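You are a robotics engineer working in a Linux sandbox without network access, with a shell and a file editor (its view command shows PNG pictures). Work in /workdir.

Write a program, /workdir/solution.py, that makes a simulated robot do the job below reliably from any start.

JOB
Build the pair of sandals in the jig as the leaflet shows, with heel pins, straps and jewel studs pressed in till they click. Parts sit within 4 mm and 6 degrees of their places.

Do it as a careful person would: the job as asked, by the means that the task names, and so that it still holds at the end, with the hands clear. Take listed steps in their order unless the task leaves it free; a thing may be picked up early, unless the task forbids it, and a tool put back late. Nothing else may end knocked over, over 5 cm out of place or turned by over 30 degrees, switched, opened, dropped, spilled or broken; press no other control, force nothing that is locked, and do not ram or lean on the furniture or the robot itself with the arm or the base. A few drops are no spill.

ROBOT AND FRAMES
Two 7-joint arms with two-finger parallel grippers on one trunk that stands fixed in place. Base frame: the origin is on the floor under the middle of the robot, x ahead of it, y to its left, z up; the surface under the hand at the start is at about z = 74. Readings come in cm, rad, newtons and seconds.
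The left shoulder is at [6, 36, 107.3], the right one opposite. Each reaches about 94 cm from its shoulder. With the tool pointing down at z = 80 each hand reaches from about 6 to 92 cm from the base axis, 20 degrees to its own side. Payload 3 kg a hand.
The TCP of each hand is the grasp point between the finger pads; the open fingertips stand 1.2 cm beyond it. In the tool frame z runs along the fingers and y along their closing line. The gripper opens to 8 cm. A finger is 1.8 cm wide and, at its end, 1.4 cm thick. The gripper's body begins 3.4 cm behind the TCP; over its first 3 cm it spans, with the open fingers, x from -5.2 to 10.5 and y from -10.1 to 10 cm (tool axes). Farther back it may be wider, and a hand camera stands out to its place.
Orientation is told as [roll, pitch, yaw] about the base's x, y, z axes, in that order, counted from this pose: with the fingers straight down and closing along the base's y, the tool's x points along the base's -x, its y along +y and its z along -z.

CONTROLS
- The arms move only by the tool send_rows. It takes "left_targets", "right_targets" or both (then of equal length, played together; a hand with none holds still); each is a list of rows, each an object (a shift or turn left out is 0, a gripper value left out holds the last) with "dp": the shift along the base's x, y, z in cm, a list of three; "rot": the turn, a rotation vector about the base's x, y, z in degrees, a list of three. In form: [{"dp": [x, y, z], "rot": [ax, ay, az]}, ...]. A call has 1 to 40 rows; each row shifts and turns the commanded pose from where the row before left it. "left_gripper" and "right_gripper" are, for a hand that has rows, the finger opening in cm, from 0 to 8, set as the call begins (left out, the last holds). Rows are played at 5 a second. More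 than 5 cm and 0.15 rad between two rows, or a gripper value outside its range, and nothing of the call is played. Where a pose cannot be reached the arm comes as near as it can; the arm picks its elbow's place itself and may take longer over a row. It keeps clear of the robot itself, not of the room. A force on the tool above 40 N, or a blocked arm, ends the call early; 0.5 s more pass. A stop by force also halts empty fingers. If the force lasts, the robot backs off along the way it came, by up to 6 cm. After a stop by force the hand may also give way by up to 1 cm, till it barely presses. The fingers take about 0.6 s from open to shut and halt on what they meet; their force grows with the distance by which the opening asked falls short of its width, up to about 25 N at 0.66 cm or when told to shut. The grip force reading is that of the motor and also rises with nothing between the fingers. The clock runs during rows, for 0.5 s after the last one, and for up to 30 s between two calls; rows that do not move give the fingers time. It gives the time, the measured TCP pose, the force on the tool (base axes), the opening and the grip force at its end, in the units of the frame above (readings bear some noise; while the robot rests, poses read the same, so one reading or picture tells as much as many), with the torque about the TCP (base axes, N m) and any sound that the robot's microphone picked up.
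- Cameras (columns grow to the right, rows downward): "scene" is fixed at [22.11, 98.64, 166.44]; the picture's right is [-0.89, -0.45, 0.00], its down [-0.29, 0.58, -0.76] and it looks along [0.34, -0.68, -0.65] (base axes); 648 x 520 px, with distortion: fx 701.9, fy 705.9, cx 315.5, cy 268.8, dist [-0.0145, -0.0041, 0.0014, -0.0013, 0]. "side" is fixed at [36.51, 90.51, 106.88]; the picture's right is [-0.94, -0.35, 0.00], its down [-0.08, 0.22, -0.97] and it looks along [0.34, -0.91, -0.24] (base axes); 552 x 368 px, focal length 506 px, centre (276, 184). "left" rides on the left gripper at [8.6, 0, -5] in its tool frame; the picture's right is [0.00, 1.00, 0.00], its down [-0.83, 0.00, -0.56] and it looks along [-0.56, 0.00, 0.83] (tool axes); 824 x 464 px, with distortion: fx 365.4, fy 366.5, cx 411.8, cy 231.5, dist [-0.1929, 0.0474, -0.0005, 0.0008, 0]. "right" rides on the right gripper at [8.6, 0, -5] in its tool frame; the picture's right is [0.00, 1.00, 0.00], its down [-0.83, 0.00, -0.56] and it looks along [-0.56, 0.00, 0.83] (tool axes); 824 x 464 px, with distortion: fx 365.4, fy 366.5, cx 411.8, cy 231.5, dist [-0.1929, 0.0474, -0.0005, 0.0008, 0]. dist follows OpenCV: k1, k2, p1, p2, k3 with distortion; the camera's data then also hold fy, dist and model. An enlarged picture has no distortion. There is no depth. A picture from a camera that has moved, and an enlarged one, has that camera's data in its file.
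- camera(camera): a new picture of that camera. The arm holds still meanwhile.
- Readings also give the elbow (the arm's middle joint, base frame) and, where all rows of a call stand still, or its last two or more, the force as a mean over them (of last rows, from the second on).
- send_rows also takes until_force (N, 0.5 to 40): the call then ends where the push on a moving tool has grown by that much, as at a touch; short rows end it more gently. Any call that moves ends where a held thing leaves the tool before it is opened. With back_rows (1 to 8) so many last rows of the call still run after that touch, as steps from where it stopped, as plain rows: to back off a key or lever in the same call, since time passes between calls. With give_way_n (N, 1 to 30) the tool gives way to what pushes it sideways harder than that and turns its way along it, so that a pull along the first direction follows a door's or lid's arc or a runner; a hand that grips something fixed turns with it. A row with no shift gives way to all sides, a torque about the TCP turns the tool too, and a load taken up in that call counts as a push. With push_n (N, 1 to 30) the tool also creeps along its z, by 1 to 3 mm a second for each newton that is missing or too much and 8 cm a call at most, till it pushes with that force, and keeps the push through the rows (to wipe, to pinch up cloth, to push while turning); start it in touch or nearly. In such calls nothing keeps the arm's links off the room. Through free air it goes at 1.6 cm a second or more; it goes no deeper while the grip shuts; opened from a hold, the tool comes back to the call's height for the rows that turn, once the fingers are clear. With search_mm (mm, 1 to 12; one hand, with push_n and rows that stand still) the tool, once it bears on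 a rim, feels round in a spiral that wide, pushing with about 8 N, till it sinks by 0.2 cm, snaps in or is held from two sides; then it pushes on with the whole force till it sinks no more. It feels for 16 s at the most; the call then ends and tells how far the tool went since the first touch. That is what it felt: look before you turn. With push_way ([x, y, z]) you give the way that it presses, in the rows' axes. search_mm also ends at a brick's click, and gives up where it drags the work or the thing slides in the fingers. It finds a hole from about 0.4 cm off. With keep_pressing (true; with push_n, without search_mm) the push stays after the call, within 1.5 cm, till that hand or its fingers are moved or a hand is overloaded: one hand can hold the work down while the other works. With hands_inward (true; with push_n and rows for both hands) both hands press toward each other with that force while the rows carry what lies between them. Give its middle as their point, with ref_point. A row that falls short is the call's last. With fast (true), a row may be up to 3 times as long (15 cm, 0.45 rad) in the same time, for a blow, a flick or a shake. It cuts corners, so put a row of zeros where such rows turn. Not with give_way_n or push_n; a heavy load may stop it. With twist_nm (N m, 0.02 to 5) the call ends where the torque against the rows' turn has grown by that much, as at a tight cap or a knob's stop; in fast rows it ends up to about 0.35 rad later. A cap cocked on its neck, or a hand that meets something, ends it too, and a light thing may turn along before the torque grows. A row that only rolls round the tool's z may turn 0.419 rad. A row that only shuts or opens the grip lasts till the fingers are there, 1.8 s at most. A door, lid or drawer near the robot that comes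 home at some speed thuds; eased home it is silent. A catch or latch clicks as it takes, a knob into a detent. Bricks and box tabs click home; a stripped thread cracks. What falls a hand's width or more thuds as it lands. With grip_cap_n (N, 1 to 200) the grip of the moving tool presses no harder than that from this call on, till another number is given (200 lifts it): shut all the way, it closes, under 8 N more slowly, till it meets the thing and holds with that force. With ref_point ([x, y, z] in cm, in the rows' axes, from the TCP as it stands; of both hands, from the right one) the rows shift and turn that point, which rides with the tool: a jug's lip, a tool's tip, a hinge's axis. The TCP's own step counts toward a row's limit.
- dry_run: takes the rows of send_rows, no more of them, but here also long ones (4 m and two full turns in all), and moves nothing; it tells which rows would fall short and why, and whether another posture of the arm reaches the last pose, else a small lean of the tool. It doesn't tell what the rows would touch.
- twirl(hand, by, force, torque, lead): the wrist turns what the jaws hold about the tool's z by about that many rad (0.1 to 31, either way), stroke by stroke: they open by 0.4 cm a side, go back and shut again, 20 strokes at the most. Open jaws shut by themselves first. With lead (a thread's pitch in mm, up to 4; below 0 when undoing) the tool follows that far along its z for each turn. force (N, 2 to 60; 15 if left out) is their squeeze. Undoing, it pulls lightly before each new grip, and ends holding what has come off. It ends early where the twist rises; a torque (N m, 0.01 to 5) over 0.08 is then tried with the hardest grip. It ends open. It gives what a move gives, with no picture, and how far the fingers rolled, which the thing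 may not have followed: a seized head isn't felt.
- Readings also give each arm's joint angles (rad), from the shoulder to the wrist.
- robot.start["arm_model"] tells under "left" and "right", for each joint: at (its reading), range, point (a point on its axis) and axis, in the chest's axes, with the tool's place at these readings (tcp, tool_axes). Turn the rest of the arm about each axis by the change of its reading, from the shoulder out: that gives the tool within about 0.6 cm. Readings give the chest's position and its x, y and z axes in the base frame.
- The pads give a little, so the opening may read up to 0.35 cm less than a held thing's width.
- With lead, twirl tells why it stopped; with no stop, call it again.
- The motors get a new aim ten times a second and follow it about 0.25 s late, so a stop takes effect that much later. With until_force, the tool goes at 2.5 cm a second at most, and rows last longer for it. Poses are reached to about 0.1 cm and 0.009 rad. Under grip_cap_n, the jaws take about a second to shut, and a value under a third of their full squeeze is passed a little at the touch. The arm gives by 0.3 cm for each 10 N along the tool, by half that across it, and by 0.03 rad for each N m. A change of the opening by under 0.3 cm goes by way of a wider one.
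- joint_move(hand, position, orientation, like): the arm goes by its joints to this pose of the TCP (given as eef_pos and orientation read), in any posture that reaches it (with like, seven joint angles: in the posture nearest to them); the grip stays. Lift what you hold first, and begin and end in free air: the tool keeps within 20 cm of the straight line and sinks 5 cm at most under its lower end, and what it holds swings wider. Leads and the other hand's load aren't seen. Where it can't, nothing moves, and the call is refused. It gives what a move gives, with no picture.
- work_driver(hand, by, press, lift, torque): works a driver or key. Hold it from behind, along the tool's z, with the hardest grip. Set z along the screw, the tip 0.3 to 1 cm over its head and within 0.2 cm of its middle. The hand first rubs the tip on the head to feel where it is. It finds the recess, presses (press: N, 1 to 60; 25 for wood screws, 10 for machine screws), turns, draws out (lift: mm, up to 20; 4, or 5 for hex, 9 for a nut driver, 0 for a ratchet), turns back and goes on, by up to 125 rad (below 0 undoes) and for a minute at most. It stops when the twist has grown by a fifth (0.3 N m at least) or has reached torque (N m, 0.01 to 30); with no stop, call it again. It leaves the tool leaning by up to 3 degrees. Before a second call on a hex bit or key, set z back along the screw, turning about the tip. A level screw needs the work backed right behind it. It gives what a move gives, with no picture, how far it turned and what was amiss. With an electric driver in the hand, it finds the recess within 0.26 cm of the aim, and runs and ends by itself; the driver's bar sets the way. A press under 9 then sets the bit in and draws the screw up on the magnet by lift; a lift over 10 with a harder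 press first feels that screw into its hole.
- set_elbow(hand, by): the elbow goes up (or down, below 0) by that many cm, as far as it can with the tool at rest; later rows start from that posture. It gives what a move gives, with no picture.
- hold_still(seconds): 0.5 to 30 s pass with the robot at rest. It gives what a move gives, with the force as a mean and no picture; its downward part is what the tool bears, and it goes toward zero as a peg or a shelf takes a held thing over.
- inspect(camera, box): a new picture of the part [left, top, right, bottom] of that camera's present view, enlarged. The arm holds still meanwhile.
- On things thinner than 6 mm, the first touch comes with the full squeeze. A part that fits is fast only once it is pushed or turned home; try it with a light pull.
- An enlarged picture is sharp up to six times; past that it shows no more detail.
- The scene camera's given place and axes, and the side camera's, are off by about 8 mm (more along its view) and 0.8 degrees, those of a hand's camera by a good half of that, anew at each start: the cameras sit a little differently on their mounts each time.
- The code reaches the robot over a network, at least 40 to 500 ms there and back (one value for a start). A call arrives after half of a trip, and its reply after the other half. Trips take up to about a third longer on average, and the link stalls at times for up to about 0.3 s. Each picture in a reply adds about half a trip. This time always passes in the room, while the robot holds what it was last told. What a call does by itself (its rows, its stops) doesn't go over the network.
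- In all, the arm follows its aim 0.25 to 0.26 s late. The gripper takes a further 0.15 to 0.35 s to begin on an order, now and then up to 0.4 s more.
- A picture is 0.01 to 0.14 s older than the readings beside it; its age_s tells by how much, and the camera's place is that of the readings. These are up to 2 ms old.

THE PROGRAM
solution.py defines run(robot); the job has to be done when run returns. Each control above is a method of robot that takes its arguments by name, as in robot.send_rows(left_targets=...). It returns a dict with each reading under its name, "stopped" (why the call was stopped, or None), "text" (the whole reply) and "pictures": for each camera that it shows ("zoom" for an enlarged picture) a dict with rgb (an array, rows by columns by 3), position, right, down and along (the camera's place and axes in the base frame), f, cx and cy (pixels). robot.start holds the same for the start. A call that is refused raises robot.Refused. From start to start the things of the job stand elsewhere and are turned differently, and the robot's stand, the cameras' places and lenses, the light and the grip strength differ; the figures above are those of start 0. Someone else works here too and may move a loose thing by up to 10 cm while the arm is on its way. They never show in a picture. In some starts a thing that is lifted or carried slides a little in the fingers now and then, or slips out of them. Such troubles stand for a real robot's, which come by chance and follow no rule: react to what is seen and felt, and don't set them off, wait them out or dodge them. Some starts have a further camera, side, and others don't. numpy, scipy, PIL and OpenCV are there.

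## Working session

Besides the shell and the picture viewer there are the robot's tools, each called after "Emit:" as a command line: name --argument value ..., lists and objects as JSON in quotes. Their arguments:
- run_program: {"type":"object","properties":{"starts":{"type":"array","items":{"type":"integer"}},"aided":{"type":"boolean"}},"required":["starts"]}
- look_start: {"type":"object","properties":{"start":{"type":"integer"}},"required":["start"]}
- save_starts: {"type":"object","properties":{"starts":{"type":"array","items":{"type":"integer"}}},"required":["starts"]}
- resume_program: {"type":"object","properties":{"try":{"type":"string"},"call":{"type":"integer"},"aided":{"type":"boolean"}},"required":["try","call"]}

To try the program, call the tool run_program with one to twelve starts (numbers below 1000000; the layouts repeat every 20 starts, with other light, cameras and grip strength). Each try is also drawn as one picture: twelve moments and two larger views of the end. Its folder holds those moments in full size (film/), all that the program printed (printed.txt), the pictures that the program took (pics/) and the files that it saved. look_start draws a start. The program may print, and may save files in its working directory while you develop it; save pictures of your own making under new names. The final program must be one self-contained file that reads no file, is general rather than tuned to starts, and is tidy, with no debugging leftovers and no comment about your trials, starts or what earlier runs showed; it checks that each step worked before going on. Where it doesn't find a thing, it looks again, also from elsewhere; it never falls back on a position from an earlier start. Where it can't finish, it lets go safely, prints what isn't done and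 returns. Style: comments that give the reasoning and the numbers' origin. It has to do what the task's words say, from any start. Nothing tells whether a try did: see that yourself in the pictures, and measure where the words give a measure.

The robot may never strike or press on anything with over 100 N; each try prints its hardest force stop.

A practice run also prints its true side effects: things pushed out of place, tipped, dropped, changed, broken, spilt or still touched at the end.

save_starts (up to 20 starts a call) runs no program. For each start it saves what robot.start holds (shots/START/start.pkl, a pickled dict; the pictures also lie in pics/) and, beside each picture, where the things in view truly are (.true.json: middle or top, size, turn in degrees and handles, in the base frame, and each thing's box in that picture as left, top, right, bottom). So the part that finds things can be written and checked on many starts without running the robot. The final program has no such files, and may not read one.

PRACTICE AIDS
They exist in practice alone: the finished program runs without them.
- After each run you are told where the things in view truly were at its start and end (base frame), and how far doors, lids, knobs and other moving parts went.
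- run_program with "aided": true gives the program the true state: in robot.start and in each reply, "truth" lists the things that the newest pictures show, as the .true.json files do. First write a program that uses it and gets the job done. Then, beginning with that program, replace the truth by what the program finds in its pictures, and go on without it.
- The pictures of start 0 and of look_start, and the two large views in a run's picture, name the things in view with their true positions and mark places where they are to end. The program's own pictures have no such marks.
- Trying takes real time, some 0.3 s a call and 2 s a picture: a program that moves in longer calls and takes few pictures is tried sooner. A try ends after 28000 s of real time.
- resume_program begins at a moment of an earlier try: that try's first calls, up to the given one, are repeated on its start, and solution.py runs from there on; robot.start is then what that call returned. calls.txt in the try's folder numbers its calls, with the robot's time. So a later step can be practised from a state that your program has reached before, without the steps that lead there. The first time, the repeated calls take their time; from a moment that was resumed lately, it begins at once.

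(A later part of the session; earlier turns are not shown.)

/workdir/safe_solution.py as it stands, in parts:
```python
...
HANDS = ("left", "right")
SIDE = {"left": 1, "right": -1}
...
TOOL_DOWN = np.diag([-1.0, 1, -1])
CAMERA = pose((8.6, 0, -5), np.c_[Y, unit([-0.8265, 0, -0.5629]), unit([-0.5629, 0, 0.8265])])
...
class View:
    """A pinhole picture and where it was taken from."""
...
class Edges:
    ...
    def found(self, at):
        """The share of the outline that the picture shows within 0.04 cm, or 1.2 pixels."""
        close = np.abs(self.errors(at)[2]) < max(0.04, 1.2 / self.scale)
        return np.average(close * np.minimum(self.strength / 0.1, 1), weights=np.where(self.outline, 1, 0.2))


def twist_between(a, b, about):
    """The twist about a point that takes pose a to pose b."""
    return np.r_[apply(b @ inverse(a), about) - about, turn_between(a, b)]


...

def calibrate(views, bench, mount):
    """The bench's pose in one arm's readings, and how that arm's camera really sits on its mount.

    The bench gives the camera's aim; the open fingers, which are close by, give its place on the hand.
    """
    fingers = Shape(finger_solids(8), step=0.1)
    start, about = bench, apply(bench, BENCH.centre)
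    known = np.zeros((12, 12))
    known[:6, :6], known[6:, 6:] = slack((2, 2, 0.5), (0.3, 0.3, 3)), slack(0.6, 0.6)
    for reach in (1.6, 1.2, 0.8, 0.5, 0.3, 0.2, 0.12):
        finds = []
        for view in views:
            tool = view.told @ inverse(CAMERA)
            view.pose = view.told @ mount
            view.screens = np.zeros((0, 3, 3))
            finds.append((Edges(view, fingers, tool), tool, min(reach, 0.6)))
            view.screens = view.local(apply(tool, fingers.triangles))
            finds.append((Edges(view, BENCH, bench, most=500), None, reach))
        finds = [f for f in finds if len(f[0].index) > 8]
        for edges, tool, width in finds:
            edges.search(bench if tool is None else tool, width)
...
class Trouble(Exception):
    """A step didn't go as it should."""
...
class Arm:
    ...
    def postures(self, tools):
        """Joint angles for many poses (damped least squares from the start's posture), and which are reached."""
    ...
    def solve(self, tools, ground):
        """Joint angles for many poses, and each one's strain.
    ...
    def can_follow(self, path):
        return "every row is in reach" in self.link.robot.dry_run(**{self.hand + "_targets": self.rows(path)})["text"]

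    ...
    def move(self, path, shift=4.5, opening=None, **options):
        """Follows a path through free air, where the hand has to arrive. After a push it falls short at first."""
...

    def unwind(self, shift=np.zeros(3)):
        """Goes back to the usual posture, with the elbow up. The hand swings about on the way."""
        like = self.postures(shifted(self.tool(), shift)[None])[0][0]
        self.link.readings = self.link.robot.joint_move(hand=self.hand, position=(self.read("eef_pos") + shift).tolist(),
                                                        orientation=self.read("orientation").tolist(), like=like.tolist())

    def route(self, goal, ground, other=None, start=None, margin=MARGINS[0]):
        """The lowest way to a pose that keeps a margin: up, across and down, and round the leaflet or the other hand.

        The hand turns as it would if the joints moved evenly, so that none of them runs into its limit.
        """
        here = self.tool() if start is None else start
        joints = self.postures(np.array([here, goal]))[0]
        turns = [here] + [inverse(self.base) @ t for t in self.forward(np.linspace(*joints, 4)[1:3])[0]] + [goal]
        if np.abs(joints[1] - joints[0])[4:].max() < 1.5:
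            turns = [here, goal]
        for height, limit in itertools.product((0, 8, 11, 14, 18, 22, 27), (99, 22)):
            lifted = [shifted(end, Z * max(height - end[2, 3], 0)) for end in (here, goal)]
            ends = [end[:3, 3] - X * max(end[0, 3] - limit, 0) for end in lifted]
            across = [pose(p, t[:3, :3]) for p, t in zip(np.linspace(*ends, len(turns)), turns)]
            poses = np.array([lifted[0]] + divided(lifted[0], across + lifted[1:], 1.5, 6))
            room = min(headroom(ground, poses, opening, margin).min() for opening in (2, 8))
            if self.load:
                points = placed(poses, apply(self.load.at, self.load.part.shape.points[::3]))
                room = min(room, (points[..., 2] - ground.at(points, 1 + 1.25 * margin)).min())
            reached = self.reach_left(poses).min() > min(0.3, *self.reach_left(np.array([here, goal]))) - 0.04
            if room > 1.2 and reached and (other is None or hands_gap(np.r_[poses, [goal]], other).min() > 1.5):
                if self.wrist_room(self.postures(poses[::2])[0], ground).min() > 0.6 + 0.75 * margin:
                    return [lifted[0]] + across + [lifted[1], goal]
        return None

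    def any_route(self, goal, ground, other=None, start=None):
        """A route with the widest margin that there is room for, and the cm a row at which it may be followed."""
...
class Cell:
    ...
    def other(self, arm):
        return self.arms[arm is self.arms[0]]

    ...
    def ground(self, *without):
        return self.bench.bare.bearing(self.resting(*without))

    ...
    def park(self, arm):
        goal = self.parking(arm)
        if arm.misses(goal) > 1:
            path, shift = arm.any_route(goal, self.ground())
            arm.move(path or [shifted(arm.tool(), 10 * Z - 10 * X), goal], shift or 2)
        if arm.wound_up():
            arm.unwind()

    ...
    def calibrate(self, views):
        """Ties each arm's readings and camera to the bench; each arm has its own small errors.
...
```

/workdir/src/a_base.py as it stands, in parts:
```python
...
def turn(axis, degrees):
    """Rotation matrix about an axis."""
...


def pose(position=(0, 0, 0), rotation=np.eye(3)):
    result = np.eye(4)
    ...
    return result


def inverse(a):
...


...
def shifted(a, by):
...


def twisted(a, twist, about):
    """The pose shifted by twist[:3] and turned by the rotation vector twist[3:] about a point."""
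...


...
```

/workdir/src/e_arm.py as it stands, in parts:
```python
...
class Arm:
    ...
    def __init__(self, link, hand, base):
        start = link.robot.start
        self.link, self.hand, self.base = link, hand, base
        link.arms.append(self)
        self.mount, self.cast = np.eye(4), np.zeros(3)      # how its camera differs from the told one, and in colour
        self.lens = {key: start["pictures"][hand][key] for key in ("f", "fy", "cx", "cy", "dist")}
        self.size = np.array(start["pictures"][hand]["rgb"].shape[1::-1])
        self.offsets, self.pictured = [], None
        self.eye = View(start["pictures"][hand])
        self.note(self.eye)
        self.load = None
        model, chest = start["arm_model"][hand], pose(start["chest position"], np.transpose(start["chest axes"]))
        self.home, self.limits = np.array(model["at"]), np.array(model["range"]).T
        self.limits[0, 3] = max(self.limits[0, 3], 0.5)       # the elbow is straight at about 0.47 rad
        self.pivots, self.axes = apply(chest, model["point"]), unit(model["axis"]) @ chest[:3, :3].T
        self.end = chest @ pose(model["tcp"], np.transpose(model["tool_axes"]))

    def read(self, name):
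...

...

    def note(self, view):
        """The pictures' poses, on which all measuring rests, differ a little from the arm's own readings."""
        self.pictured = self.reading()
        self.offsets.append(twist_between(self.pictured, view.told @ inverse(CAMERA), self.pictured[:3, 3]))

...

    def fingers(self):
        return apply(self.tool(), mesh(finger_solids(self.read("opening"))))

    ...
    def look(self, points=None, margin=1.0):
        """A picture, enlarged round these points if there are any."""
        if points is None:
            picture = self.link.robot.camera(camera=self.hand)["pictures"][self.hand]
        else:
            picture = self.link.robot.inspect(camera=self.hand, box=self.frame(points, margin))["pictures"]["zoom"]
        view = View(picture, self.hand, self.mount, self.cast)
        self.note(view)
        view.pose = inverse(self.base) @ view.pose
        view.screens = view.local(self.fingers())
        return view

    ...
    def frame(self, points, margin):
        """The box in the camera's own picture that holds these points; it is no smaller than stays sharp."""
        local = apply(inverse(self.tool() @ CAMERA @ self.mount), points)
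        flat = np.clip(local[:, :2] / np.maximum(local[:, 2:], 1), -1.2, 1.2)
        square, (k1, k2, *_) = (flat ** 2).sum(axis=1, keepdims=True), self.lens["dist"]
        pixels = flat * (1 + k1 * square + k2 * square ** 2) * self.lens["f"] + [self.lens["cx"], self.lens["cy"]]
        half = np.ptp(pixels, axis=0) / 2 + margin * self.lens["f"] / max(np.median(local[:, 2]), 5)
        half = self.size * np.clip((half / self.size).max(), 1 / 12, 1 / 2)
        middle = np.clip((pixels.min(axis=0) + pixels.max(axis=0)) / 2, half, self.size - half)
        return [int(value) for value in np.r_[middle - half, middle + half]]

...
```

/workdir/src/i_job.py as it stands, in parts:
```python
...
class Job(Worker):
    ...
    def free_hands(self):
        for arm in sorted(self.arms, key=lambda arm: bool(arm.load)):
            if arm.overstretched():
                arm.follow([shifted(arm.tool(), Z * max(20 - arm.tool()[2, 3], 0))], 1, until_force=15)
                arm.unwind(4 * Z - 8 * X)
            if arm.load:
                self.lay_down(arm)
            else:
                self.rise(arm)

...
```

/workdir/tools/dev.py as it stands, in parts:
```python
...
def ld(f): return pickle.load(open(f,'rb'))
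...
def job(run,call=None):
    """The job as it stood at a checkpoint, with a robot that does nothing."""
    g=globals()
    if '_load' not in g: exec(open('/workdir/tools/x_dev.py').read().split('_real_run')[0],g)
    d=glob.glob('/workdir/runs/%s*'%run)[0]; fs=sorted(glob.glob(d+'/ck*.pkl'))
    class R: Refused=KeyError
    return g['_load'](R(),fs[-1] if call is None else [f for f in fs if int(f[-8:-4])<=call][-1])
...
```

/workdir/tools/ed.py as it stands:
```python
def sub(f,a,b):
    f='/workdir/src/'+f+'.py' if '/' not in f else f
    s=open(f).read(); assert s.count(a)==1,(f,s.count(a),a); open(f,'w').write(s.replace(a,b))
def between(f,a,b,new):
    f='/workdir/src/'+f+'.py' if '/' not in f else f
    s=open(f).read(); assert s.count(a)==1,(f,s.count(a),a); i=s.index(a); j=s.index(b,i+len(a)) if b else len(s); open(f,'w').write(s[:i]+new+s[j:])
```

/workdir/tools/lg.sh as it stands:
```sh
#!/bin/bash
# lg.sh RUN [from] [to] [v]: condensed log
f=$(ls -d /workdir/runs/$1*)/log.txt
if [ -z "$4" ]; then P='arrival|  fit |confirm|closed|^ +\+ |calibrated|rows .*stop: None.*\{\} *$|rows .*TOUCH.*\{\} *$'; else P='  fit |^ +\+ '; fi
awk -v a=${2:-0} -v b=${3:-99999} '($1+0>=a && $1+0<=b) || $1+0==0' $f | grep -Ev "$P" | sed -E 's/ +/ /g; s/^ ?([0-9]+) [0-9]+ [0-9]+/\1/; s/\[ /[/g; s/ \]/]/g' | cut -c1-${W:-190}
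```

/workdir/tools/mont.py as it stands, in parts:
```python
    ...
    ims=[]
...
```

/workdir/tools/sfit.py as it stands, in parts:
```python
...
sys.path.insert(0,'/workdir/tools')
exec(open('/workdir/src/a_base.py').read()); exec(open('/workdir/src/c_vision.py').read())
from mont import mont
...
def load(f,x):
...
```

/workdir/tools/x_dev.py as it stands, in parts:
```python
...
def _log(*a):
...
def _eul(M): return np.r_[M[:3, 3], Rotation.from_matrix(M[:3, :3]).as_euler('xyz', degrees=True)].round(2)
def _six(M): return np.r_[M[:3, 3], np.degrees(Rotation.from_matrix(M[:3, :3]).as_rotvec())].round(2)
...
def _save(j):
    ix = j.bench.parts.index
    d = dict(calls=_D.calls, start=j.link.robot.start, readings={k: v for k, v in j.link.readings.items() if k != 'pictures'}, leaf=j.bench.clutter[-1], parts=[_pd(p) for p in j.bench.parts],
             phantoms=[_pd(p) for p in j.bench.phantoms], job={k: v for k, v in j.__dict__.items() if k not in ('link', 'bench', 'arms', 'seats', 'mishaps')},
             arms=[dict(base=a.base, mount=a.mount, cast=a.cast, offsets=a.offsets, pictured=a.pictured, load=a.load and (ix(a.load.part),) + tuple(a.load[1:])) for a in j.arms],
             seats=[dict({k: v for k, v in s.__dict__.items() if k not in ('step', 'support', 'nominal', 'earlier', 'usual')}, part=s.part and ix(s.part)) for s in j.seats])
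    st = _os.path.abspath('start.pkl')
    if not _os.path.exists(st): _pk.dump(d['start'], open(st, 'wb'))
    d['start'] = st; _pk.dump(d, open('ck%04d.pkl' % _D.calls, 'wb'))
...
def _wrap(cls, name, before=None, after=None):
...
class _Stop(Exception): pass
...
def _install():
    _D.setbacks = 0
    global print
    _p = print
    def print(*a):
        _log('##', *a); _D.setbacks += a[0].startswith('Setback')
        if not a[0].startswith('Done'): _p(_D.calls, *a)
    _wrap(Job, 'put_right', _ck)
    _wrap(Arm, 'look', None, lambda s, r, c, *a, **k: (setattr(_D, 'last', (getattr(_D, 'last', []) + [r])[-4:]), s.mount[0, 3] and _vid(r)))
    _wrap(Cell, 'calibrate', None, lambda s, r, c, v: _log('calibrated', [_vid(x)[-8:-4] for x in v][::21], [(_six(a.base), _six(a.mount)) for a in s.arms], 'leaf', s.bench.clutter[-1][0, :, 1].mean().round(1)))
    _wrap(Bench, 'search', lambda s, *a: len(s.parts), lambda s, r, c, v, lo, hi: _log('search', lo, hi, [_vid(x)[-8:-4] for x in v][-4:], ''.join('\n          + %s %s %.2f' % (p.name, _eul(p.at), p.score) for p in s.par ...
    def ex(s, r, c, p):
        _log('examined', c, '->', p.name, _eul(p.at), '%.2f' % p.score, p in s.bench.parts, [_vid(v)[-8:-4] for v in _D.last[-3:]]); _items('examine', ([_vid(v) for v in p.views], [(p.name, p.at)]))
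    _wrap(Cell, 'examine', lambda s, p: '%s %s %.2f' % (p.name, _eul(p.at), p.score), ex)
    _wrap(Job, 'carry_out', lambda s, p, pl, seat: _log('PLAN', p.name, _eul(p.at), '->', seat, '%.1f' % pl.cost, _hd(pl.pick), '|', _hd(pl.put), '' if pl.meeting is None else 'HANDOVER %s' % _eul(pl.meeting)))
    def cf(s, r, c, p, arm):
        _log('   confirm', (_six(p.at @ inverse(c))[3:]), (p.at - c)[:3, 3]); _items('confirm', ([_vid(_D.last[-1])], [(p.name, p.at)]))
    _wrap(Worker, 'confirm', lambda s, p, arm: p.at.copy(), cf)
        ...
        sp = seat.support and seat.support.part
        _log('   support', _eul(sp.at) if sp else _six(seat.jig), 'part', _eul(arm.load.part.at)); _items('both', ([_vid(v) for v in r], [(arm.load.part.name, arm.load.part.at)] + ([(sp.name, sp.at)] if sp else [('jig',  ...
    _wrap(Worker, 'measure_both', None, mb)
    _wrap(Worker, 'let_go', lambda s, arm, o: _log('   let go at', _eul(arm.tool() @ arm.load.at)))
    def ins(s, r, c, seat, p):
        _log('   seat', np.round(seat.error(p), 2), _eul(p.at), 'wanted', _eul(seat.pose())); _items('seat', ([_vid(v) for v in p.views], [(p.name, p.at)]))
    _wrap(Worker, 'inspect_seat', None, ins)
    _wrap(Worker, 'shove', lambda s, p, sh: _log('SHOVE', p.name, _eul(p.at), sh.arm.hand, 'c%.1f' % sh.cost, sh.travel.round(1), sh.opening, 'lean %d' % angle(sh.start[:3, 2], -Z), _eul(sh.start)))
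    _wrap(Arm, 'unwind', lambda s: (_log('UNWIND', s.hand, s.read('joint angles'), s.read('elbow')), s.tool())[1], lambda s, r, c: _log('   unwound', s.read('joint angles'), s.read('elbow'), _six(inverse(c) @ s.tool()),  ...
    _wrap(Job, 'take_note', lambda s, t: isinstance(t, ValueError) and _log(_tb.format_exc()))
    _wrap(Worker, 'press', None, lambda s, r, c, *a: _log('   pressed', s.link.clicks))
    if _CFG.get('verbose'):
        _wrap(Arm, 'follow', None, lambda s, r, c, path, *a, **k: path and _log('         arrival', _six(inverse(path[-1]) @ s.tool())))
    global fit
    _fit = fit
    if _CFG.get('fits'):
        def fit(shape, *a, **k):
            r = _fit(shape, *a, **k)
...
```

```bash
cd /workdir; cat src/g_cell.py
```

```text
# ---------------------------------------------------------------- getting about and looking

# Where the left camera looks for an overview (x, y, heading, slant); the right one mirrors it. Every spot
# that a hand can reach is seen from the front and from a side, with about 13 pixels to a cm.
SURVEY = np.array([(-3, 14, 0, 15), (-3, 38, 0, 15), (15, 38, 0, 18), (12, 14, 0, 18), (24, 14, 0, 25), (33, 31, 0, 33),
                   (30, 27, -70, 30), (10, 4, -90, 30), (6, 32, -90, 24), (6, 36, 90, 24), (32, 33, 60, 30)])
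AREA = np.array([(TABLE_EDGE, -48), (47, 48)])
TABLE = 74      # its height in the base frame, as the robot's data give it


class Cell:
    """The two arms at the bench: how they get about, and how they find the parts."""

    def __init__(self, robot):
        pictures = robot.start["pictures"]
        base = find_bench([View(pictures[name]) for name in ("left", "right", "scene")], TABLE)
        self.link, self.bench = Link(robot), Bench()
        self.arms = [Arm(self.link, hand, base) for hand in HANDS]
        self.surveys, self.calibrated = 0, False
        self.mishaps = Trouble, robot.Refused, ValueError       # the last where a picture shows too little to fit
        self.lost = []      # spots near which a part has gone missing

    def other(self, arm):
        return self.arms[arm is self.arms[0]]

    def resting(self, *without):
        return self.bench.others(*without, *(arm.load.part for arm in self.arms if arm.load))

    def loose(self):
        return [part for part in self.resting() if not part.fitted]

    def ground(self, *without):
        return self.bench.bare.bearing(self.resting(*without))

    def go(self, arm, goal, opening=None):
        """Takes a hand to a pose; the other one makes room first if it is idle and in the way."""
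        other, ground = self.other(arm), self.ground()
        if not other.load and other.misses(self.parking(other)) > 1:
            path = SIDE[arm.hand] * (goal[1, 3] - other.tool()[1, 3]) > 0 and arm.route(goal, ground, other.tool())
            if not path or not arm.can_follow(path):
                self.park(other)
        path, shift = arm.any_route(goal, ground, other.tool())
        if not path:
            raise Trouble(f"there is no clear way for the {arm.hand} hand")
        arm.move(path, shift, opening)

    def parking(self, arm):
        """Out to the side, before the shoulder and 27 cm above the table."""
        return pose(apply(inverse(arm.base), (42, 57 * SIDE[arm.hand], 101)), TOOL_DOWN)

    def park(self, arm):
        goal = self.parking(arm)
        if arm.misses(goal) > 1:
            path, shift = arm.any_route(goal, self.ground())
            arm.move(path or [shifted(arm.tool(), 10 * Z - 10 * X), goal], shift or 2)
        if arm.wound_up():
            arm.unwind()

    def rise(self, arm, back=0.0):
        """Takes an empty hand back along its fingers, then up till they can open or shut freely."""
        away, ground = arm.tool() @ pose(-back * Z), self.ground()
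        room = min(headroom(ground, away[None], opening, 0.3)[0] for opening in (0, 3, 6, 8))
        if back or room < 1:
            arm.move([away, shifted(away, Z * np.clip(1.5 - room, 1.5, 12))], 1.2)

    def survey(self):
        """Both hands take pictures of the whole bench at once; each survey does so from other stops."""
        views, ground = [], self.ground()
        for arm in self.arms * (self.surveys > 0):
            self.park(arm)
        for x, y, heading, slant in SURVEY + np.array([(0, 0, 0, 0), (-4, 4, 25, 5), (3, 2, -25, -4)])[self.surveys % 3]:
            rows = {}
            for arm in self.arms:
                goal = viewpoint(np.array([x, y * SIDE[arm.hand], 0]), 28.5, heading * SIDE[arm.hand], slant)
                path = np.isfinite(arm.solve(goal[None], ground)[1][0]) and arm.route(goal, ground)
                if path:
                    rows[arm.hand] = arm.rows(divided(arm.tool(), path, 4.5, 8))
            if rows:
                self.link.play(rows, rest=2, **{hand + "_gripper": 8 for hand in rows})
                views += [arm.look() for arm in self.arms if arm.hand in rows]
        self.surveys += 1
        return views

    def calibrate(self, views):
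        """Ties each arm's readings and camera to the bench; each arm has its own small errors.

        The fit finds the bench from about 1 cm off, so it is begun at several places. Where it is right it scores about 0.7.
        """
        for view in views:
            view.pose = view.told
        rough, scores = find_bench(views, TABLE), []
        for arm in self.arms:
            own = [view for view in views if view.hand == arm.hand]
            arm.cast = np.median([view.off_colour() + view.cast for view in own], axis=0)
            for view in own:
                view.cast = arm.cast
            best = max((calibrate(own, shifted(rough, by), pose()) for by in (0, X, -X, Y, -Y)), key=lambda found: found[2])
            base, mount, score = calibrate(own, *best[:2])
            arm.base, arm.mount = (base, mount) if score > 0.5 else (rough, pose())
            scores.append(score)
            for view in own:
                view.pose = inverse(arm.base) @ view.pose
        if min(scores) <= 0.5:
            raise Trouble("the jig and the racks aren't where they seemed to be")
        self.bench.find_leaflet(views)
        self.calibrated = True

    def take_vantage(self, arm, points, blockers, eyes, distances, slants, axes=(1, 1, 1)):
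        """Takes a camera to where it sees most of some points, and crosswise, in these axes, to how other eyes do."""
        target, other, ground = (points.min(axis=0) + points.max(axis=0)) / 2, self.other(arm), self.ground()
        points = points[::max(1, len(points) // 60)]
        spots = np.array(list(itertools.product(distances, range(-140, 141, 20), slants)))
        tools = np.array([viewpoint(target, *spot) for spot in spots])
        joints, strain = arm.solve(tools, ground)
        free = (headroom(ground, tools, 8, 1.5) > 1.5) & (strain < 1.5) & ((hands_gap(tools, other.tool()) > 2.5) | (not other.load))
        if free.any():
            cost = 0.2 * strain + 0.06 * np.abs(joints - arm.read("joint angles")).max(axis=1) + 0.3 * spots[:, 0] / distances[0]
            tools, cost, blockers = tools[free], cost[free], np.concatenate(blockers)
            seen = np.array([arm.would_see(tool, points, blockers) for tool in tools])
            sights, fresh = unit((target - (tools @ CAMERA)[:, :3, 3]) * axes), 0.87        # the sine of 60 degrees
            for eye in eyes:
                fresh = np.minimum(fresh, np.linalg.norm(np.cross(sights, unit((target - eye) * axes)), axis=1))
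            for tool in tools[np.argsort(cost - seen / max(seen.max(), 0.01) * fresh)[:12]]:
                path = arm.route(tool, ground, other.tool() if other.load else None)
                if path and (not other.load or arm.can_follow(path)):
                    return self.go(arm, tool, 8)
        raise Trouble(f"the {arm.hand} camera can't get a view")

    def look_round(self, points, count, margin, without=(), views=()):
        """Adds enlarged pictures of some points from so many new sides."""
        middle, views = points.mean(axis=0), list(views)
        arm = min(self.arms, key=lambda a: np.linalg.norm(a.tool()[:2, 3] - middle[:2]) - 2 * SIDE[a.hand] * apply(a.base, middle)[1])
        distance = max(17, 1.7 * np.linalg.norm(points - middle, axis=1).max())
        for _ in range(count):
            self.take_vantage(arm, points + 0.1 * Z, self.bench.blockers(self.resting(*without), middle),
                              [view.pose[:3, 3] for view in views], (distance, distance + 8), (15, 30, 45))
            views.append(arm.look(points, margin))
        return views

    def examine(self, part):
        """Reads a part anew from close by. If it isn't there, it counts as missing."""
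        views = self.look_round(part.points(), 2, 2.5, [part])
        reading = self.bench.read_again(part, views, thorough=True)
        if reading.score < CLEAR:
            views = self.look_round(part.points(), 1, 3.5, [part], views)
            reading = self.bench.read_again(part, views, thorough=True)
        part.examined = True
        if reading.score > SEEN:
            part.adopt(reading)
        elif not part.fitted:
            self.bench.parts.remove(part)
            self.bench.phantoms.append(part)
            if not self.search_close(views, part.centre()):
                self.lost.append(part.centre())

    def examine_unclear(self):
        for part in self.resting():
            if part.score < CLEAR and not part.examined:
                self.examine(part)

    def search_close(self, views, spot):
        """Searches close pictures for the missing parts, and tells whether they showed any."""
        count = len(self.bench.parts)
        reach = 5 + max(SHAPES[name].radius for name in self.bench.missing())
        self.bench.search(views, spot[:2] - reach, spot[:2] + reach)
        return len(self.bench.parts) > count

    def take_stock(self, views, low, high):
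        """Strikes out the loose parts that these pictures don't bear out, then finds the missing ones.

        Whatever is unclear gets a look from close by.
        """
        for part in self.loose():
            if (low < part.centre()[:2]).all() and (part.centre()[:2] < high).all():
                reading = self.bench.judge(part.name, part.at, views, self.resting(part), self.ground(part))
                if len(reading.views) > 1 and (reading.score < 0.4 or apart(part.shape, part.at, reading.at) > 0.8):
                    self.bench.parts.remove(part)
        doubts, visited = self.bench.search(views, low, high), []
        self.examine_unclear()
        for doubt in doubts:
            fresh = all(np.linalg.norm(doubt.centre() - spot) > 4 for spot in visited)
            if doubt.name in self.bench.missing() and fresh and len(visited) < 4 and doubt.score > 0.15:
                visited.append(doubt.centre())
                self.search_close(self.look_round(doubt.points(), 3, 3.5), doubt.centre())

    def find_lost(self):
        """Someone may have moved a part by up to 10 cm, and one that falls mostly rolls no farther."""
        while self.lost:
            spot, count = self.lost.pop(), len(self.bench.missing())
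            if count:
                around = np.r_[ring(circle(*spot[:2], 12, 12), 0), ring(circle(*spot[:2], 6, 6), 0)]
                around[:, 2] = np.minimum(self.bench.bare.at(around, 0), 6) + 0.5
                reach = 13 + max(SHAPES[name].radius for name in self.bench.missing())
                self.take_stock(self.look_round(around, 4, 3), spot[:2] - reach, spot[:2] + reach)
                if len(self.bench.missing()) >= count and not self.lost:
                    self.take_stock(self.survey(), *AREA)
```

```bash
cd /workdir/tools; export OMP_NUM_THREADS=1 PYTHONPATH=$PYTHONPATH:/workdir/tools; python - <<'EOF'
from dev import *
O=ld('/workdir/view/offs.pkl')
for k,(t,o) in O.items():
    A=np.concatenate([t[:,:3,:3],np.tile(np.eye(3),(len(t),1,1))],2); a=A.reshape(-1,6)
    g=np.linalg.solve(a.T@a+np.diag([.01]*3+[.05]*3),a.T@np.degrees(o[:,3:]).ravel())
    if np.abs(g[:3]).max()>0.07: print('rot',k,g.round(2))
    a=A[:11].reshape(-1,6); x=np.linalg.solve(a.T@a+np.diag([.01]*3+[.05]*3),a.T@o[:11,:3].ravel())
    a=A.reshape(-1,6); y=np.linalg.solve(a.T@a+np.diag([.01]*3+[.05]*3),a.T@o[:,:3].ravel())
    if np.abs(x-y)[:3].max()>0.04: print('pos',k,x.round(2),y.round(2))
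for h in HANDS:
    t,o=O['/022_start52',h]
    A=np.concatenate([np.tile(np.eye(3),(len(t),1,1)),t[:,:3,:3]],2); x=np.linalg.lstsq(A.reshape(-1,6),o[:,:3].ravel(),rcond=None)[0]; r=o[:,:3]-A@x
    F=np.c_[np.ones(len(t)),t[:,:3,3]-t[:,:3,3].mean(0)]; w=np.linalg.lstsq(F,r,rcond=None)[0]; print(h,r.std(0),(r-F@w).std(0),np.degrees(o[:,3:]).std(0))
    print(r[20:36].round(2).T)
EOF
grep -h "arrival" ../runs/022_start52/log.txt | head -0; for r in ../runs/022*; do sed -n 2,4p $r/calls.txt | tr '\n' ' '; echo; done
```

```text
pos ('/022_start52', 'left') [ 0.07  0.05  0.03 -0.03 -0.06  0.07] [ 0.02  0.01  0.03 -0.04 -0.03  0.06]
pos ('/023_start63', 'left') [ 0.02 -0.   -0.12 -0.03  0.01 -0.05] [ 0.02 -0.01 -0.03 -0.03  0.02  0.04]
pos ('/024_start74', 'right') [ 0.03 -0.01  0.    0.02 -0.09 -0.02] [ 0.02  0.   -0.04  0.02 -0.1  -0.05]
pos ('026_start123', 'left') [-0.15  0.    0.17  0.06 -0.03 -0.03] [-0.16  0.01  0.22  0.04 -0.04  0.02]
pos ('026_start125', 'right') [ 0.03  0.   -0.    0.11 -0.   -0.01] [ 0.02  0.01 -0.06  0.11  0.   -0.06]
pos ('026_start126', 'right') [ 0.01  0.   -0.11  0.15 -0.03 -0.12] [ 0.02  0.01 -0.05  0.16 -0.03 -0.08]
pos ('026_start130', 'right') [ 0.02 -0.    0.01 -0.08  0.13 -0.  ] [ 0.02 -0.   -0.05 -0.07  0.12 -0.06]
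left [0.051 0.052 0.028] [0.05  0.051 0.027] [0.042 0.049 0.048]
[[ 0.04 -0.01  0.01  0.02 -0.03 -0.09  0.01 -0.01  0.05 -0.11 -0.09 -0.04  0.07  0.1   0.08 -0.08]
 [-0.13 -0.08 -0.12  0.05  0.04  0.05 -0.1  -0.11  0.01 -0.02 -0.01  0.03  0.    0.06  0.01 -0.06]
 [-0.02 -0.02 -0.01 -0.01  0.   -0.01 -0.    0.01 -0.03 -0.    0.    0.   -0.03 -0.01  0.01  0.02]]
right [0.03  0.036 0.025] [0.03  0.035 0.024] [0.039 0.05  0.055]
[[ 0.02  0.   -0.06  0.02  0.01 -0.02  0.    0.03  0.03  0.03  0.03  0.03  0.05  0.    0.03  0.01]
 [ 0.03  0.01 -0.02  0.02 -0.01  0.01 -0.   -0.09 -0.04 -0.04 -0.04 -0.05 -0.05  0.    0.01 -0.01]
 [ 0.06  0.03  0.02  0.01  0.01  0.02 -0.02  0.01 -0.02 -0.02 -0.02 -0.02  0.01 -0.    0.02 -0.01]]
2 3.3 s camera 3 3.6 s camera 4 6.2 s send_rows 
2 3.2 s camera 3 3.6 s camera 4 6.2 s send_rows 
2 3.6 s camera 3 4.0 s camera 4 6.7 s send_rows 
2 4.0 s camera 3 4.6 s camera 4 7.5 s send_rows 
```

```bash
cd /workdir/tools; export OMP_NUM_THREADS=1 PYTHONPATH=$PYTHONPATH:/workdir/tools; python - <<'EOF'
from ed import *
sub('e_arm','''        self.mount, self.cast = np.eye(4), np.zeros(3)      # how its camera differs from the told one, and in colour
''','''        self.camera = CAMERA        # the camera's pose in the tool's frame, as the pictures tell it
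        self.mount, self.cast = np.eye(4), np.zeros(3)      # how the real camera differs from that, and in colour
''')
sub('e_arm','''        self.offsets, self.pictured = [], None
        self.eye = View(start["pictures"][hand])
        self.note(self.eye)
''','''        self.eye = View(start["pictures"][hand])
        self.shots = [(self.reading(), self.eye.told)]      # the tool's reading and the camera's told pose at each picture
''')
between('e_arm','    def note(self, view):','    def fingers(self):','''    def place_camera(self):
        """Finds the camera's told place on this hand: what turns with the hand of the gap between pictures and readings.

        The rest of the gap is a bias of the readings. The small weights settle the share along the upright axis.
        """
        readings, told = np.array(self.shots).swapaxes(0, 1)
        gaps = (told @ inverse(CAMERA) - readings)[:, :3, 3].ravel()
        slopes = np.vstack([np.c_[reading[:3, :3], np.eye(3)] for reading in readings])
        shift = np.linalg.solve(slopes.T @ slopes + np.diag(np.repeat([0.01, 0.1], 3)), slopes.T @ gaps)[:3]
        self.camera = shifted(CAMERA, shift)

    def tool(self):
        """The tool's pose as a picture would tell it, since all measuring rests on pictures.

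        The readings bear a small bias and some noise; a picture taken since the last move takes out both.
        """
        reading, back = self.reading(), inverse(self.camera)
        shots = self.shots[-1:] if np.allclose(reading, self.shots[-1][0]) else self.shots[-15:]
        bias = np.median([twist_between(then, told @ back, then[:3, 3]) for then, told in shots], axis=0)
        return inverse(self.base) @ twisted(reading, bias, reading[:3, 3])

''')
sub('e_arm','        self.note(view)\n','        self.shots.append((self.reading(), view.told))\n')
sub('e_arm','self.tool() @ CAMERA @ self.mount','self.tool() @ self.camera @ self.mount')
sub('c_vision','def calibrate(views, bench, mount):','def calibrate(views, camera, bench, mount):')
sub('c_vision','tool = view.told @ inverse(CAMERA)','tool = view.told @ inverse(camera)')
sub('g_cell','''            best = max((calibrate(own, shifted(rough, by), pose()) for by in (0, X, -X, Y, -Y)), key=lambda found: found[2])
            base, mount, score = calibrate(own, *best[:2])
''','''            arm.place_camera()
            tries = [calibrate(own, arm.camera, shifted(rough, by), pose()) for by in (0, X, -X, Y, -Y)]
            base, mount, score = calibrate(own, arm.camera, *max(tries, key=lambda found: found[2])[:2])
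''')
s=open('x_dev.py').read()
s=s.replace("offsets=a.offsets, pictured=a.pictured,","shots=a.shots, camera=a.camera,").replace("[(_six(a.base), _six(a.mount)) for a in s.arms]","[(_six(a.base), _six(a.mount), (a.camera - CAMERA)[:3, 3]) for a in s.arms]")
open('x_dev.py','w').write(s)
EOF
grep -n "def tool" -A12 ../src/e_arm.py; grep -n "def shifted" -A4 ../src/a_base.py; grep -n "def turn_between" -A4 ../src/a_base.py; python - <<'EOF'
from dev import *
import timeit
a=pose((1,2,3),turn(Z,30)); b=pose((1,2,3.1),turn(Z,30.1))
print(timeit.timeit(lambda: twist_between(a,b@a,a[:3,3]),number=1000),'ms each')
EOF
sed -n '/^def job/,$p' dev.py | head -30
```

```text
161:    def tool(self):
162-        """The tool's pose as a picture would tell it, since all measuring rests on pictures.
163-
164-        The readings bear a small bias and some noise; a picture taken since the last move takes out both.
165-        """
166-        reading, back = self.reading(), inverse(self.camera)
167-        shots = self.shots[-1:] if np.allclose(reading, self.shots[-1][0]) else self.shots[-15:]
168-        bias = np.median([twist_between(then, told @ back, then[:3, 3]) for then, told in shots], axis=0)
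169-        return inverse(self.base) @ twisted(reading, bias, reading[:3, 3])
170-
171-    def fingers(self):
172-        return apply(self.tool(), mesh(finger_solids(self.read("opening"))))
173-
39:def shifted(a, by):
40-    return pose(a[:3, 3] + by, a[:3, :3])
41-
42-
43-def twisted(a, twist, about):
58:def turn_between(a, b):
59-    """Rotation vector (rad, outer axes) that takes pose a's axes to pose b's."""
60-    return Rotation.from_matrix(b[:3, :3] @ a[:3, :3].T).as_rotvec()
61-
62-
0.19180575100472197 ms each
def job(run,call=None):
    """The job as it stood at a checkpoint, with a robot that does nothing."""
    g=globals()
    if '_load' not in g: exec(open('/workdir/tools/x_dev.py').read().split('_real_run')[0],g)
    d=glob.glob('/workdir/runs/%s*'%run)[0]; fs=sorted(glob.glob(d+'/ck*.pkl'))
    class R: Refused=KeyError
    return g['_load'](R(),fs[-1] if call is None else [f for f in fs if int(f[-8:-4])<=call][-1])
def hd(h): return '%s w%.1f/%.1f th%d lean%d yaw%d c%.1f g%s'%(h.arm.hand[0],h.width,h.opening,angle(h.grip[:3,2],-Z),angle(h.tool[:3,2],-Z),eul(h.tool@pose(rotation=TOOL_DOWN))[5],h.cost,h.grip[:3,3].round(2))
```

```bash
cd /workdir; f() { W=190 tools/lg.sh $1 $2 $3 v | grep -v "^left_\|^$" | grep -v "confirm" ; echo ....; }; f 026_start123 478 484; W=190 tools/lg.sh 026_start123 452 481 | grep PLAN;  W=190 tools/lg.sh 026_start126 470 560 | grep "PLAN\|Setb\|UNW\|unw\|Done\|dry"; f 026_start126 489 495; f 026_start126 518 522
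```

```text
478 rows left 3 {} stop: None F [0.1, -0.3, -0.2] op 2.56 {} 
478 arrival [-0.05 0.12 -0.02 0.11 0. -0.]
479 rows left 17 {} stop: None F [0.0, 0.0, -1.2] op 2.56 {} 
479 arrival [-0.22 0.02 -0.08 0.16 -0.01 -0.28]
480 load 0.74 [-0.18 -0. 0.1] [0.53 2.43 0.43] ['v138']
481 rows right 20 {} stop: None F [-0.2, 0.8, 0.8] op 1.42 {} 
481 arrival [-3.3 2.5 -4.72 17.94 -18.88 31.41]
481 ## Setback: the right hand didn't arrive (out of reach)
482 rows right 2 {} stop: None F [-0.3, 0.2, 0.4] op 1.42 {} 
483 rows right 10 {} stop: None F [-0.4, 0.1, 0.5] op 1.42 {} 
483 arrival [0.06 -0.08 -0.05 0.11 0.17 0.07]
484 rows right 9 {'until_force': 3} stop: stopped in row 9 (right hand): TOUCH F [-1.0, 0.1, 0.5] op 1.42 {} 
484 arrival [-0.09 0.02 -0.07 0.12 0.23 0.02]
484 let go at [-14.82 -13.88 0.63 0.13 -17.86 -60.02]
....
457 PLAN shank [19.17 22.13 2.34 179.99 32.3 76.82] -> shank of the left sandal 5.8 l w1.5/2.5 th144 lean3 yaw76 c0.2 | r w1.5/2.5 th0 lean0 yaw-179 c1.4 HANDOVER [-7. 0. 19. -29.44 45.9 -12
480 ## Done: pin of the left sandal
483 PLAN pin [-8.88 -40.04 1.68 14.69 70.95 -73.58] -> pin of the right sandal 3.0 r w3.4/4.4 th27 lean44 yaw-89 c1.4 | r w3.4/4.4 th27 lean27 yaw-164 c1.1 
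493 ## Setback: the right hand didn't arrive (out of reach)
504 dry right hand would fall short: row 12, 13, 14 (row 12: joint 1 at its end (1 is at the shoulder); short by 0.6 cm and 0.07 rad; another posture of the arm reaches the last pose)
505 dry right hand would fall short: row 12, 13, 14 (row 12: joint 1 at its end (1 is at the shoulder); short by 1.4 cm and 0.157 rad; another posture of the arm reaches the last pose)
506 dry right hand would fall short: row 10, 11, 12 (row 10: joint 1 at its end (1 is at the shoulder); short by 2.9 cm and 0.192 rad; another posture of the arm reaches the last pose)
507 PLAN pin [-9.2 -39.83 1.7 45.78 63.07 -41.52] -> pin of the right sandal 7.0 r w3.4/4.4 th63 lean8 yaw89 c0.6 | r w3.4/4.4 th63 lean62 yaw-14 c6.0 
521 ## Setback: the right hand didn't arrive (out of reach)
528 UNWIND right [0.88 -1.18 -1.22 2.48 -1.06 1.46 0.26] [-5.91 -62.48 121.98]
529 unwound [-0.46 -0.33 -0.07 2.58 -0.03 0.88 -0.51] [3.73 -35.56 139.8] [-0.04 0.03 0.01 0.17 0. -0.06] None time_s: 1092.1
537 PLAN pin [-9.62 -39.87 1.66 51.82 59.33 -42.11] -> pin of the right sandal 3.9 r w3.4/4.4 th27 lean44 yaw-98 c1.6 | r w3.4/4.4 th27 lean27 yaw-164 c1.1 
489 rows right 3 {'right_gripper': 0.0} stop: None F [-0.1, -0.2, -0.1] op 3.24 {} 
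489 closed 3.24 of 3.38 grip 32.1 off [0.03 -0.05 0.02 0.03 -0.27 0.01]
490 rows right 6 {'until_force': 15} stop: None F [-0.3, -0.5, -0.4] op 3.24 {} 
490 arrival [-0.08 0.01 -0.05 0. 0. 0.]
491 load 0.85 [-0.18 -0.05 0.1] [0.98 -1.79 -0.51] ['v138']
492 rows right 40 {} stop: None F [-1.2, 0.0, 0.2] op 3.23 {} 
492 arrival [-0.51 0.28 -0.8 0.32 -0.07 2.65]
493 rows right 2 {} stop: None F [-0.2, 0.5, -0.5] op 3.23 {} 
493 arrival [-0.32 0.31 -0.61 -0.04 -0.06 2.13]
493 ## Setback: the right hand didn't arrive (out of reach)
494 rows right 2 {} stop: None F [-0.9, 0.4, -0.6] op 3.23 {} 
495 rows right 39 {} stop: None F [0.4, -0.2, 0.2] op 3.23 {} 
495 arrival [0.02 0.16 0.04 0.56 -0.24 -0.53]
....
519 load 0.98 [-0.01 -0. 0.02] [-0.39 -0.1 -0.77] ['v143', 'v144']
519 support [0.05 -4.97 5.41 -0.17 -0.2 0.12] part [-0.02 -5.02 12.37 -1.14 0.67 -175.47]
520 rows right 4 {'until_force': 5} stop: None F [0.1, 0.5, -0.5] op 3.22 {} 
520 arrival [1.2 -0.07 -0.51 -0.84 -0.27 -0.45]
521 rows right 3 {} stop: None F [0.6, -0.5, -1.1] op 3.22 {} 
521 arrival [1.04 -0.14 -0.51 -0.85 -0.27 -0.48]
521 ## Setback: the right hand didn't arrive (out of reach)
522 rows right 2 {} stop: None F [0.1, -0.9, -0.1] op 3.22 {} 
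....
```

```bash
cd /workdir/tools; export OMP_NUM_THREADS=1 PYTHONPATH=$PYTHONPATH:/workdir/tools; python - <<'EOF'
import pickle,numpy as np
s=pickle.load(open('/workdir/runs/026_start123/start.pkl','rb'))
for h in ('left','right'): print(np.round(s['arm_model'][h]['range'],2).tolist(), np.round(s['arm_model'][h]['axis'],2).tolist()[:3])
EOF
cd ..; grep -h "UNWIND" runs/02[3-6]*/log.txt | sed -E 's/ +/ /g' | cut -c1-110 | head -30; grep -h " dry " runs/02[3-6]*/log.txt | sed -E 's/.*\(row [0-9]+: //; s/; short by.*rad//' | sort | uniq -c | sort -rn | head; grep -c "dry_run" runs/026*/calls.txt
```

```text
[[-2.86, 2.86], [-1.73, 1.73], [-2.86, 2.86], [0.1, 3.04], [-2.86, 2.86], [-0.58, 3.12], [-3.65, 2.08]] [[0.0, 0.0, -1.0], [0.11, 0.99, 0.0], [0.39, -0.04, -0.92]]
[[-2.86, 2.86], [-1.73, 1.73], [-2.86, 2.86], [0.1, 3.04], [-2.86, 2.86], [-0.58, 3.12], [-3.65, 2.08]] [[0.0, 0.0, 1.0], [-0.3, 0.96, 0.0], [0.04, 0.01, 1.0]]
 71 145 532 UNWIND left [-2.59 0.61 2.1 2.54 -0.61 1.04 -0.06] [ -2.74 49.8 135.55]
 660 1254 1805 UNWIND right [-2.57 0.63 2.09 2.53 -0.63 1.05 -0.05] [ -3.15 -50.37 135.14]
 117 251 647 UNWIND left [-2.58 0.63 2.1 2.54 -0.63 1.05 -0.04] [ -3.41 50.19 135.3 ]
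 448 859 1371 UNWIND right [ 1.76 0.45 -2.31 2.55 0.41 0.95 -0.85] [ 10.3 -26.27 138.09]
 475 919 1432 UNWIND right [-1.41 -0.46 0.87 2.55 0.43 0.95 -0.87] [ 10.69 -25.56 138.15]
 77 164 506 UNWIND left [-1.28 -0.43 0.75 2.57 0.36 0.92 -0.81] [ 9.33 26.7 138.7 ]
 119 302 683 UNWIND right [-1.28 -0.43 0.74 2.57 0.36 0.93 -0.81] [ 9.25 -26.98 138.54]
 383 811 1202 UNWIND right [-2.61 0.62 2.12 2.55 -0.61 1.03 -0.06] [ -3.28 -49.59 135.23]
 683 1332 1834 UNWIND right [ 1.86 0.42 -2.4 2.57 0.36 0.92 -0.8 ] [ 9.24 -27.17 138.81]
 689 1358 1857 UNWIND right [-1.48 -0.53 0.93 2.56 0.52 0.98 -0.93] [ 11.4 -23.7 137.14]
 59 124 545 UNWIND right [-1.31 -0.44 0.78 2.57 0.38 0.93 -0.82] [ 9.51 -26.51 138.3 ]
 238 484 930 UNWIND right [ 1.59 0.56 -2.14 2.55 0.56 1. -0.97] [ 12.82 -22.66 136.36]
 318 618 1069 UNWIND left [ 1.94 0.39 -2.48 2.56 0.3 0.91 -0.76] [ 8.39 28.77 138.88]
 462 868 1395 UNWIND left [-2.43 0.8 1.98 2.52 -0.8 1.16 0.08] [ -4.41 55.13 131.49]
 545 1050 1597 UNWIND right [ 1.61 0.57 -2.17 2.55 0.56 1. -0.96] [ 12.17 -22.69 136.46]
 775 1491 2135 UNWIND right [ 1.82 0.43 -2.37 2.57 0.38 0.93 -0.82] [ 9.77 -26.95 138.68]
 780 1502 2146 UNWIND left [ 1.73 0.47 -2.28 2.56 0.44 0.95 -0.87] [ 10.81 25.55 138.21]
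 87 172 570 UNWIND right [-2.58 0.64 2.09 2.54 -0.63 1.06 -0.04] [ -3.18 -50.26 134.72]
 293 551 986 UNWIND right [ 1.88 0.41 -2.42 2.56 0.35 0.93 -0.79] [ 9.11 -27.62 138.7 ]
 515 988 1509 UNWIND left [ 1.55 0.59 -2.11 2.54 0.59 1.03 -0.98] [ 13.28 22.01 135.88]
 571 1084 1609 UNWIND left [-2.67 0.55 2.16 2.55 -0.55 0.99 -0.11] [ -2.06 47.86 136.72]
 666 1222 1780 UNWIND right [ 1.64 0.54 -2.19 2.55 0.53 0.99 -0.93] [ 12.02 -23.38 136.71]
 674 1247 1803 UNWIND right [-1.39 -0.46 0.84 2.55 0.43 0.95 -0.86] [ 10.41 -26.02 138.13]
 61 110 357 UNWIND left [-1.28 -0.42 0.74 2.57 0.36 0.92 -0.8 ] [ 9.29 27.38 138.61]
 80 160 424 UNWIND right [-1.23 -0.41 0.7 2.57 0.33 0.92 -0.77] [ 8.61 -27.67 138.62]
 467 879 1403 UNWIND right [-2.51 0.7 2.04 2.53 -0.7 1.09 0.02] [ -4.08 -52.15 134.02]
 174 313 599 UNWIND right [-1.62 -0.65 1.06 2.54 0.65 1.05 -1.02] [ 14.14 -20.74 135.2 ]
 496 882 1416 UNWIND left [ 1.37 0.82 -1.98 2.52 0.82 1.18 -1.15] [ 17.36 17.09 131.1 ]
 606 1072 1672 UNWIND right [ 0.91 -1.22 -1.22 2.48 -1.08 1.49 0.29] [ -5.36 -63.5 120.95]
 192 366 673 UNWIND left [-1.28 -0.42 0.75 2.57 0.35 0.92 -0.79] [ 9.33 27.17 138.44]
     13 the arm would meet the other arm about the base axes)
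      4 the arm would meet the other arm; no clear posture reaches the last pose from here)
      3 joint 1 at its end (1 is at the shoulder); another posture of the arm reaches the last pose)
      1 joint 5, 6 at its end (1 is at the shoulder); another posture of the arm reaches the last pose)
runs/026_start122/calls.txt:59
runs/026_start123/calls.txt:66
runs/026_start124/calls.txt:56
runs/026_start125/calls.txt:59
runs/026_start126/calls.txt:71
runs/026_start128/calls.txt:65
runs/026_start130/calls.txt:56
```

```bash
cd /workdir/tools; export OMP_NUM_THREADS=1 PYTHONPATH=$PYTHONPATH:/workdir/tools; python - <<'EOF'
from ed import *
between('e_arm','    def unwind(self','    def route(self','''    def unwind(self, goal):
        """Goes to a pose by the joints, into the usual posture with the elbow up. The hand swings about on the way."""
        like, reading = self.postures(goal[None])[0][0], self.base @ goal
        turns = Rotation.from_matrix(reading[:3, :3] @ TOOL_DOWN).as_euler("xyz")
        self.link.readings = self.link.robot.joint_move(hand=self.hand, position=reading[:3, 3].tolist(),
                                                        orientation=turns.tolist(), like=like.tolist())

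''')
sub('g_cell','''            arm.unwind()
''','''            arm.unwind(goal)
''')
sub('i_job','arm.unwind(4 * Z - 8 * X)','arm.unwind(shifted(arm.tool(), 4 * Z - 8 * X))')
sub('g_cell','''        path, shift = arm.any_route(goal, ground, other.tool())
        if not path:
            raise Trouble(f"there is no clear way for the {arm.hand} hand")
        arm.move(path, shift, opening)
''','''        path, shift = arm.any_route(goal, ground, other.tool())
        if path and not other.load and not arm.can_follow(path):
            self.park(other)
            self.turn_aside(arm, goal)
            path, shift = arm.any_route(goal, ground, other.tool())
        if not path:
            raise Trouble(f"there is no clear way for the {arm.hand} hand")
        arm.move(path, shift, opening)

    def turn_aside(self, arm, goal):
        """Where rows would wind a joint up to its end, the hand takes on a goal's turn high over the bare table."""
        spot = (-8, 25 * SIDE[arm.hand], 24)
        path, shift = arm.any_route(pose(spot, arm.tool()[:3, :3]), self.ground())
        if path and arm.can_follow(path):
            arm.move(path, shift)
            arm.unwind(pose(spot, goal[:3, :3]))
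''')
s=open('x_dev.py').read()
a=s.index("    _wrap(Arm, 'unwind'"); b=s.index("    _wrap(Job, 'take_note'")
s=s[:a]+"""    _wrap(Arm, 'unwind', lambda s, g: _log('UNWIND', s.hand, s.read('joint angles'), bool(s.load)), lambda s, r, c, g: _log('   unwound', s.read('joint angles'), _six(inverse(g) @ s.tool()), s.link.readings['stopped']))
    _wrap(Cell, 'turn_aside', lambda s, a, g: _log('TURN ASIDE', a.hand, _eul(a.tool()), _eul(g)))
"""+s[b:]
open('x_dev.py','w').write(s)
EOF
cd ..; W=190 tools/lg.sh 026_start125 140 175 | grep -v "^left_\|^$" | head -30; grep -h "stop: .*force" runs/026_start125/log.txt | grep -v TOUCH | cut -c1-300 | head -3;  W=190 tools/lg.sh 026_start126 222 245 | grep -v "^left_\|^$" | head
```

```text
146 load 0.97 [-0.05 -0.03 -0.03] [0.39 0.16 0.61] ['v048']
151 load 0.93 [0.1 -0.04 -0.06] [0.31 0.38 0.15] ['v049', 'v050']
151 support [-0.01 0.04 0.05 0. 0.02 -0.] part [-0.3 -4.99 2.51 -0.04 0.64 -0.36]
156 let go at [-0. -4.95 0.98 -0.3 0.07 0.04]
160 seat [0.07 0.11] [0.02 -4.93 0.95 0.18 -0.54 -0.58] wanted [-0.01 -4.96 0.85 0. 0.02 -0.]
160 ## Done: heel tip of the right sandal
162 PLAN heel [27.73 12.6 0.43 -0.04 -0.08 2.41] -> heel of the left sandal 1.4 l w5.3/6.3 th0 lean0 yaw-19 c0.6 | l w5.3/6.3 th0 lean0 yaw-21 c0.0 
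165 ## Setback: the heel doesn't lie as it did
171 search [19.06 4.27] [35.69 20.9] ['v054', 'v055', 'v056'] 
171 examined heel [27.73 12.6 0.43 -0.04 -0.08 2.41] 0.00 -> heel [27.73 12.6 0.43 -0.04 -0.08 2.41] 0.00 False ['v054', 'v055', 'v056']
172 PLAN heel [28.41 9.65 0.45 -0.01 -0.06 1.9] -> heel of the left sandal 0.4 l w5.1/6.1 th0 lean0 yaw1 c0.3 | l w5.1/6.1 th0 lean0 yaw0 c0.0 
 278  586 1193       rows left 9 {'until_force': 3} stop: stopped in row 8 (left hand): the force on the tool passed its limit at 40 N (the readings are from after the stop); the commanded pose is now the measured one F [-0.4, 0.2, 0.3] op 1.45 {} 
225 load 0.82 [-0.03 -0.03 0.01] [0.35 0.08 0.18] ['v067', 'v068']
225 support [-0.05 4.9 0.85 -0.24 -0.11 -0.93] part [0.09 5.12 4.11 0.39 0.07 -0.7]
229 let go at [-0.11 4.81 1.4 0.07 -0.43 -0.73]
233 seat [0.08 0.03] [-0.05 4.86 1.42 0.2 -0.07 -0.36] wanted [-0.05 4.9 1.4 0. 0. -0.93]
233 ## Done: heel of the left sandal
234 UNWIND left [-1.2 -0.39 0.66 2.57 0.32 0.9 -0.77] [8.56 28.66 138.93]
235 unwound [-0.49 -0.31 -0.04 2.58 -0.01 0.87 -0.52] [4.3 35.26 140.16] [-0.01 -0.01 0.02 0.11 0.23 -0.] None time_s: 531.4
236 PLAN heel [29.92 -37.29 0.02 0.13 0.15 -148.63] -> heel of the right sandal 0.3 r w5.6/6.6 th0 lean0 yaw76 c0.1 | r w5.6/6.6 th0 lean0 yaw-135 c0.0 
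238 ## Setback: the heel doesn't lie as it did
244 search [21.9 -45.42] [38.53 -28.79] ['v072', 'v073', 'v074'] missing ['heel'] [('heel', array([37., -38., 2.]), np.float64(0.33)), ('heel', array([36., -38., 2.]), np.float64(0.24)), ('h
```

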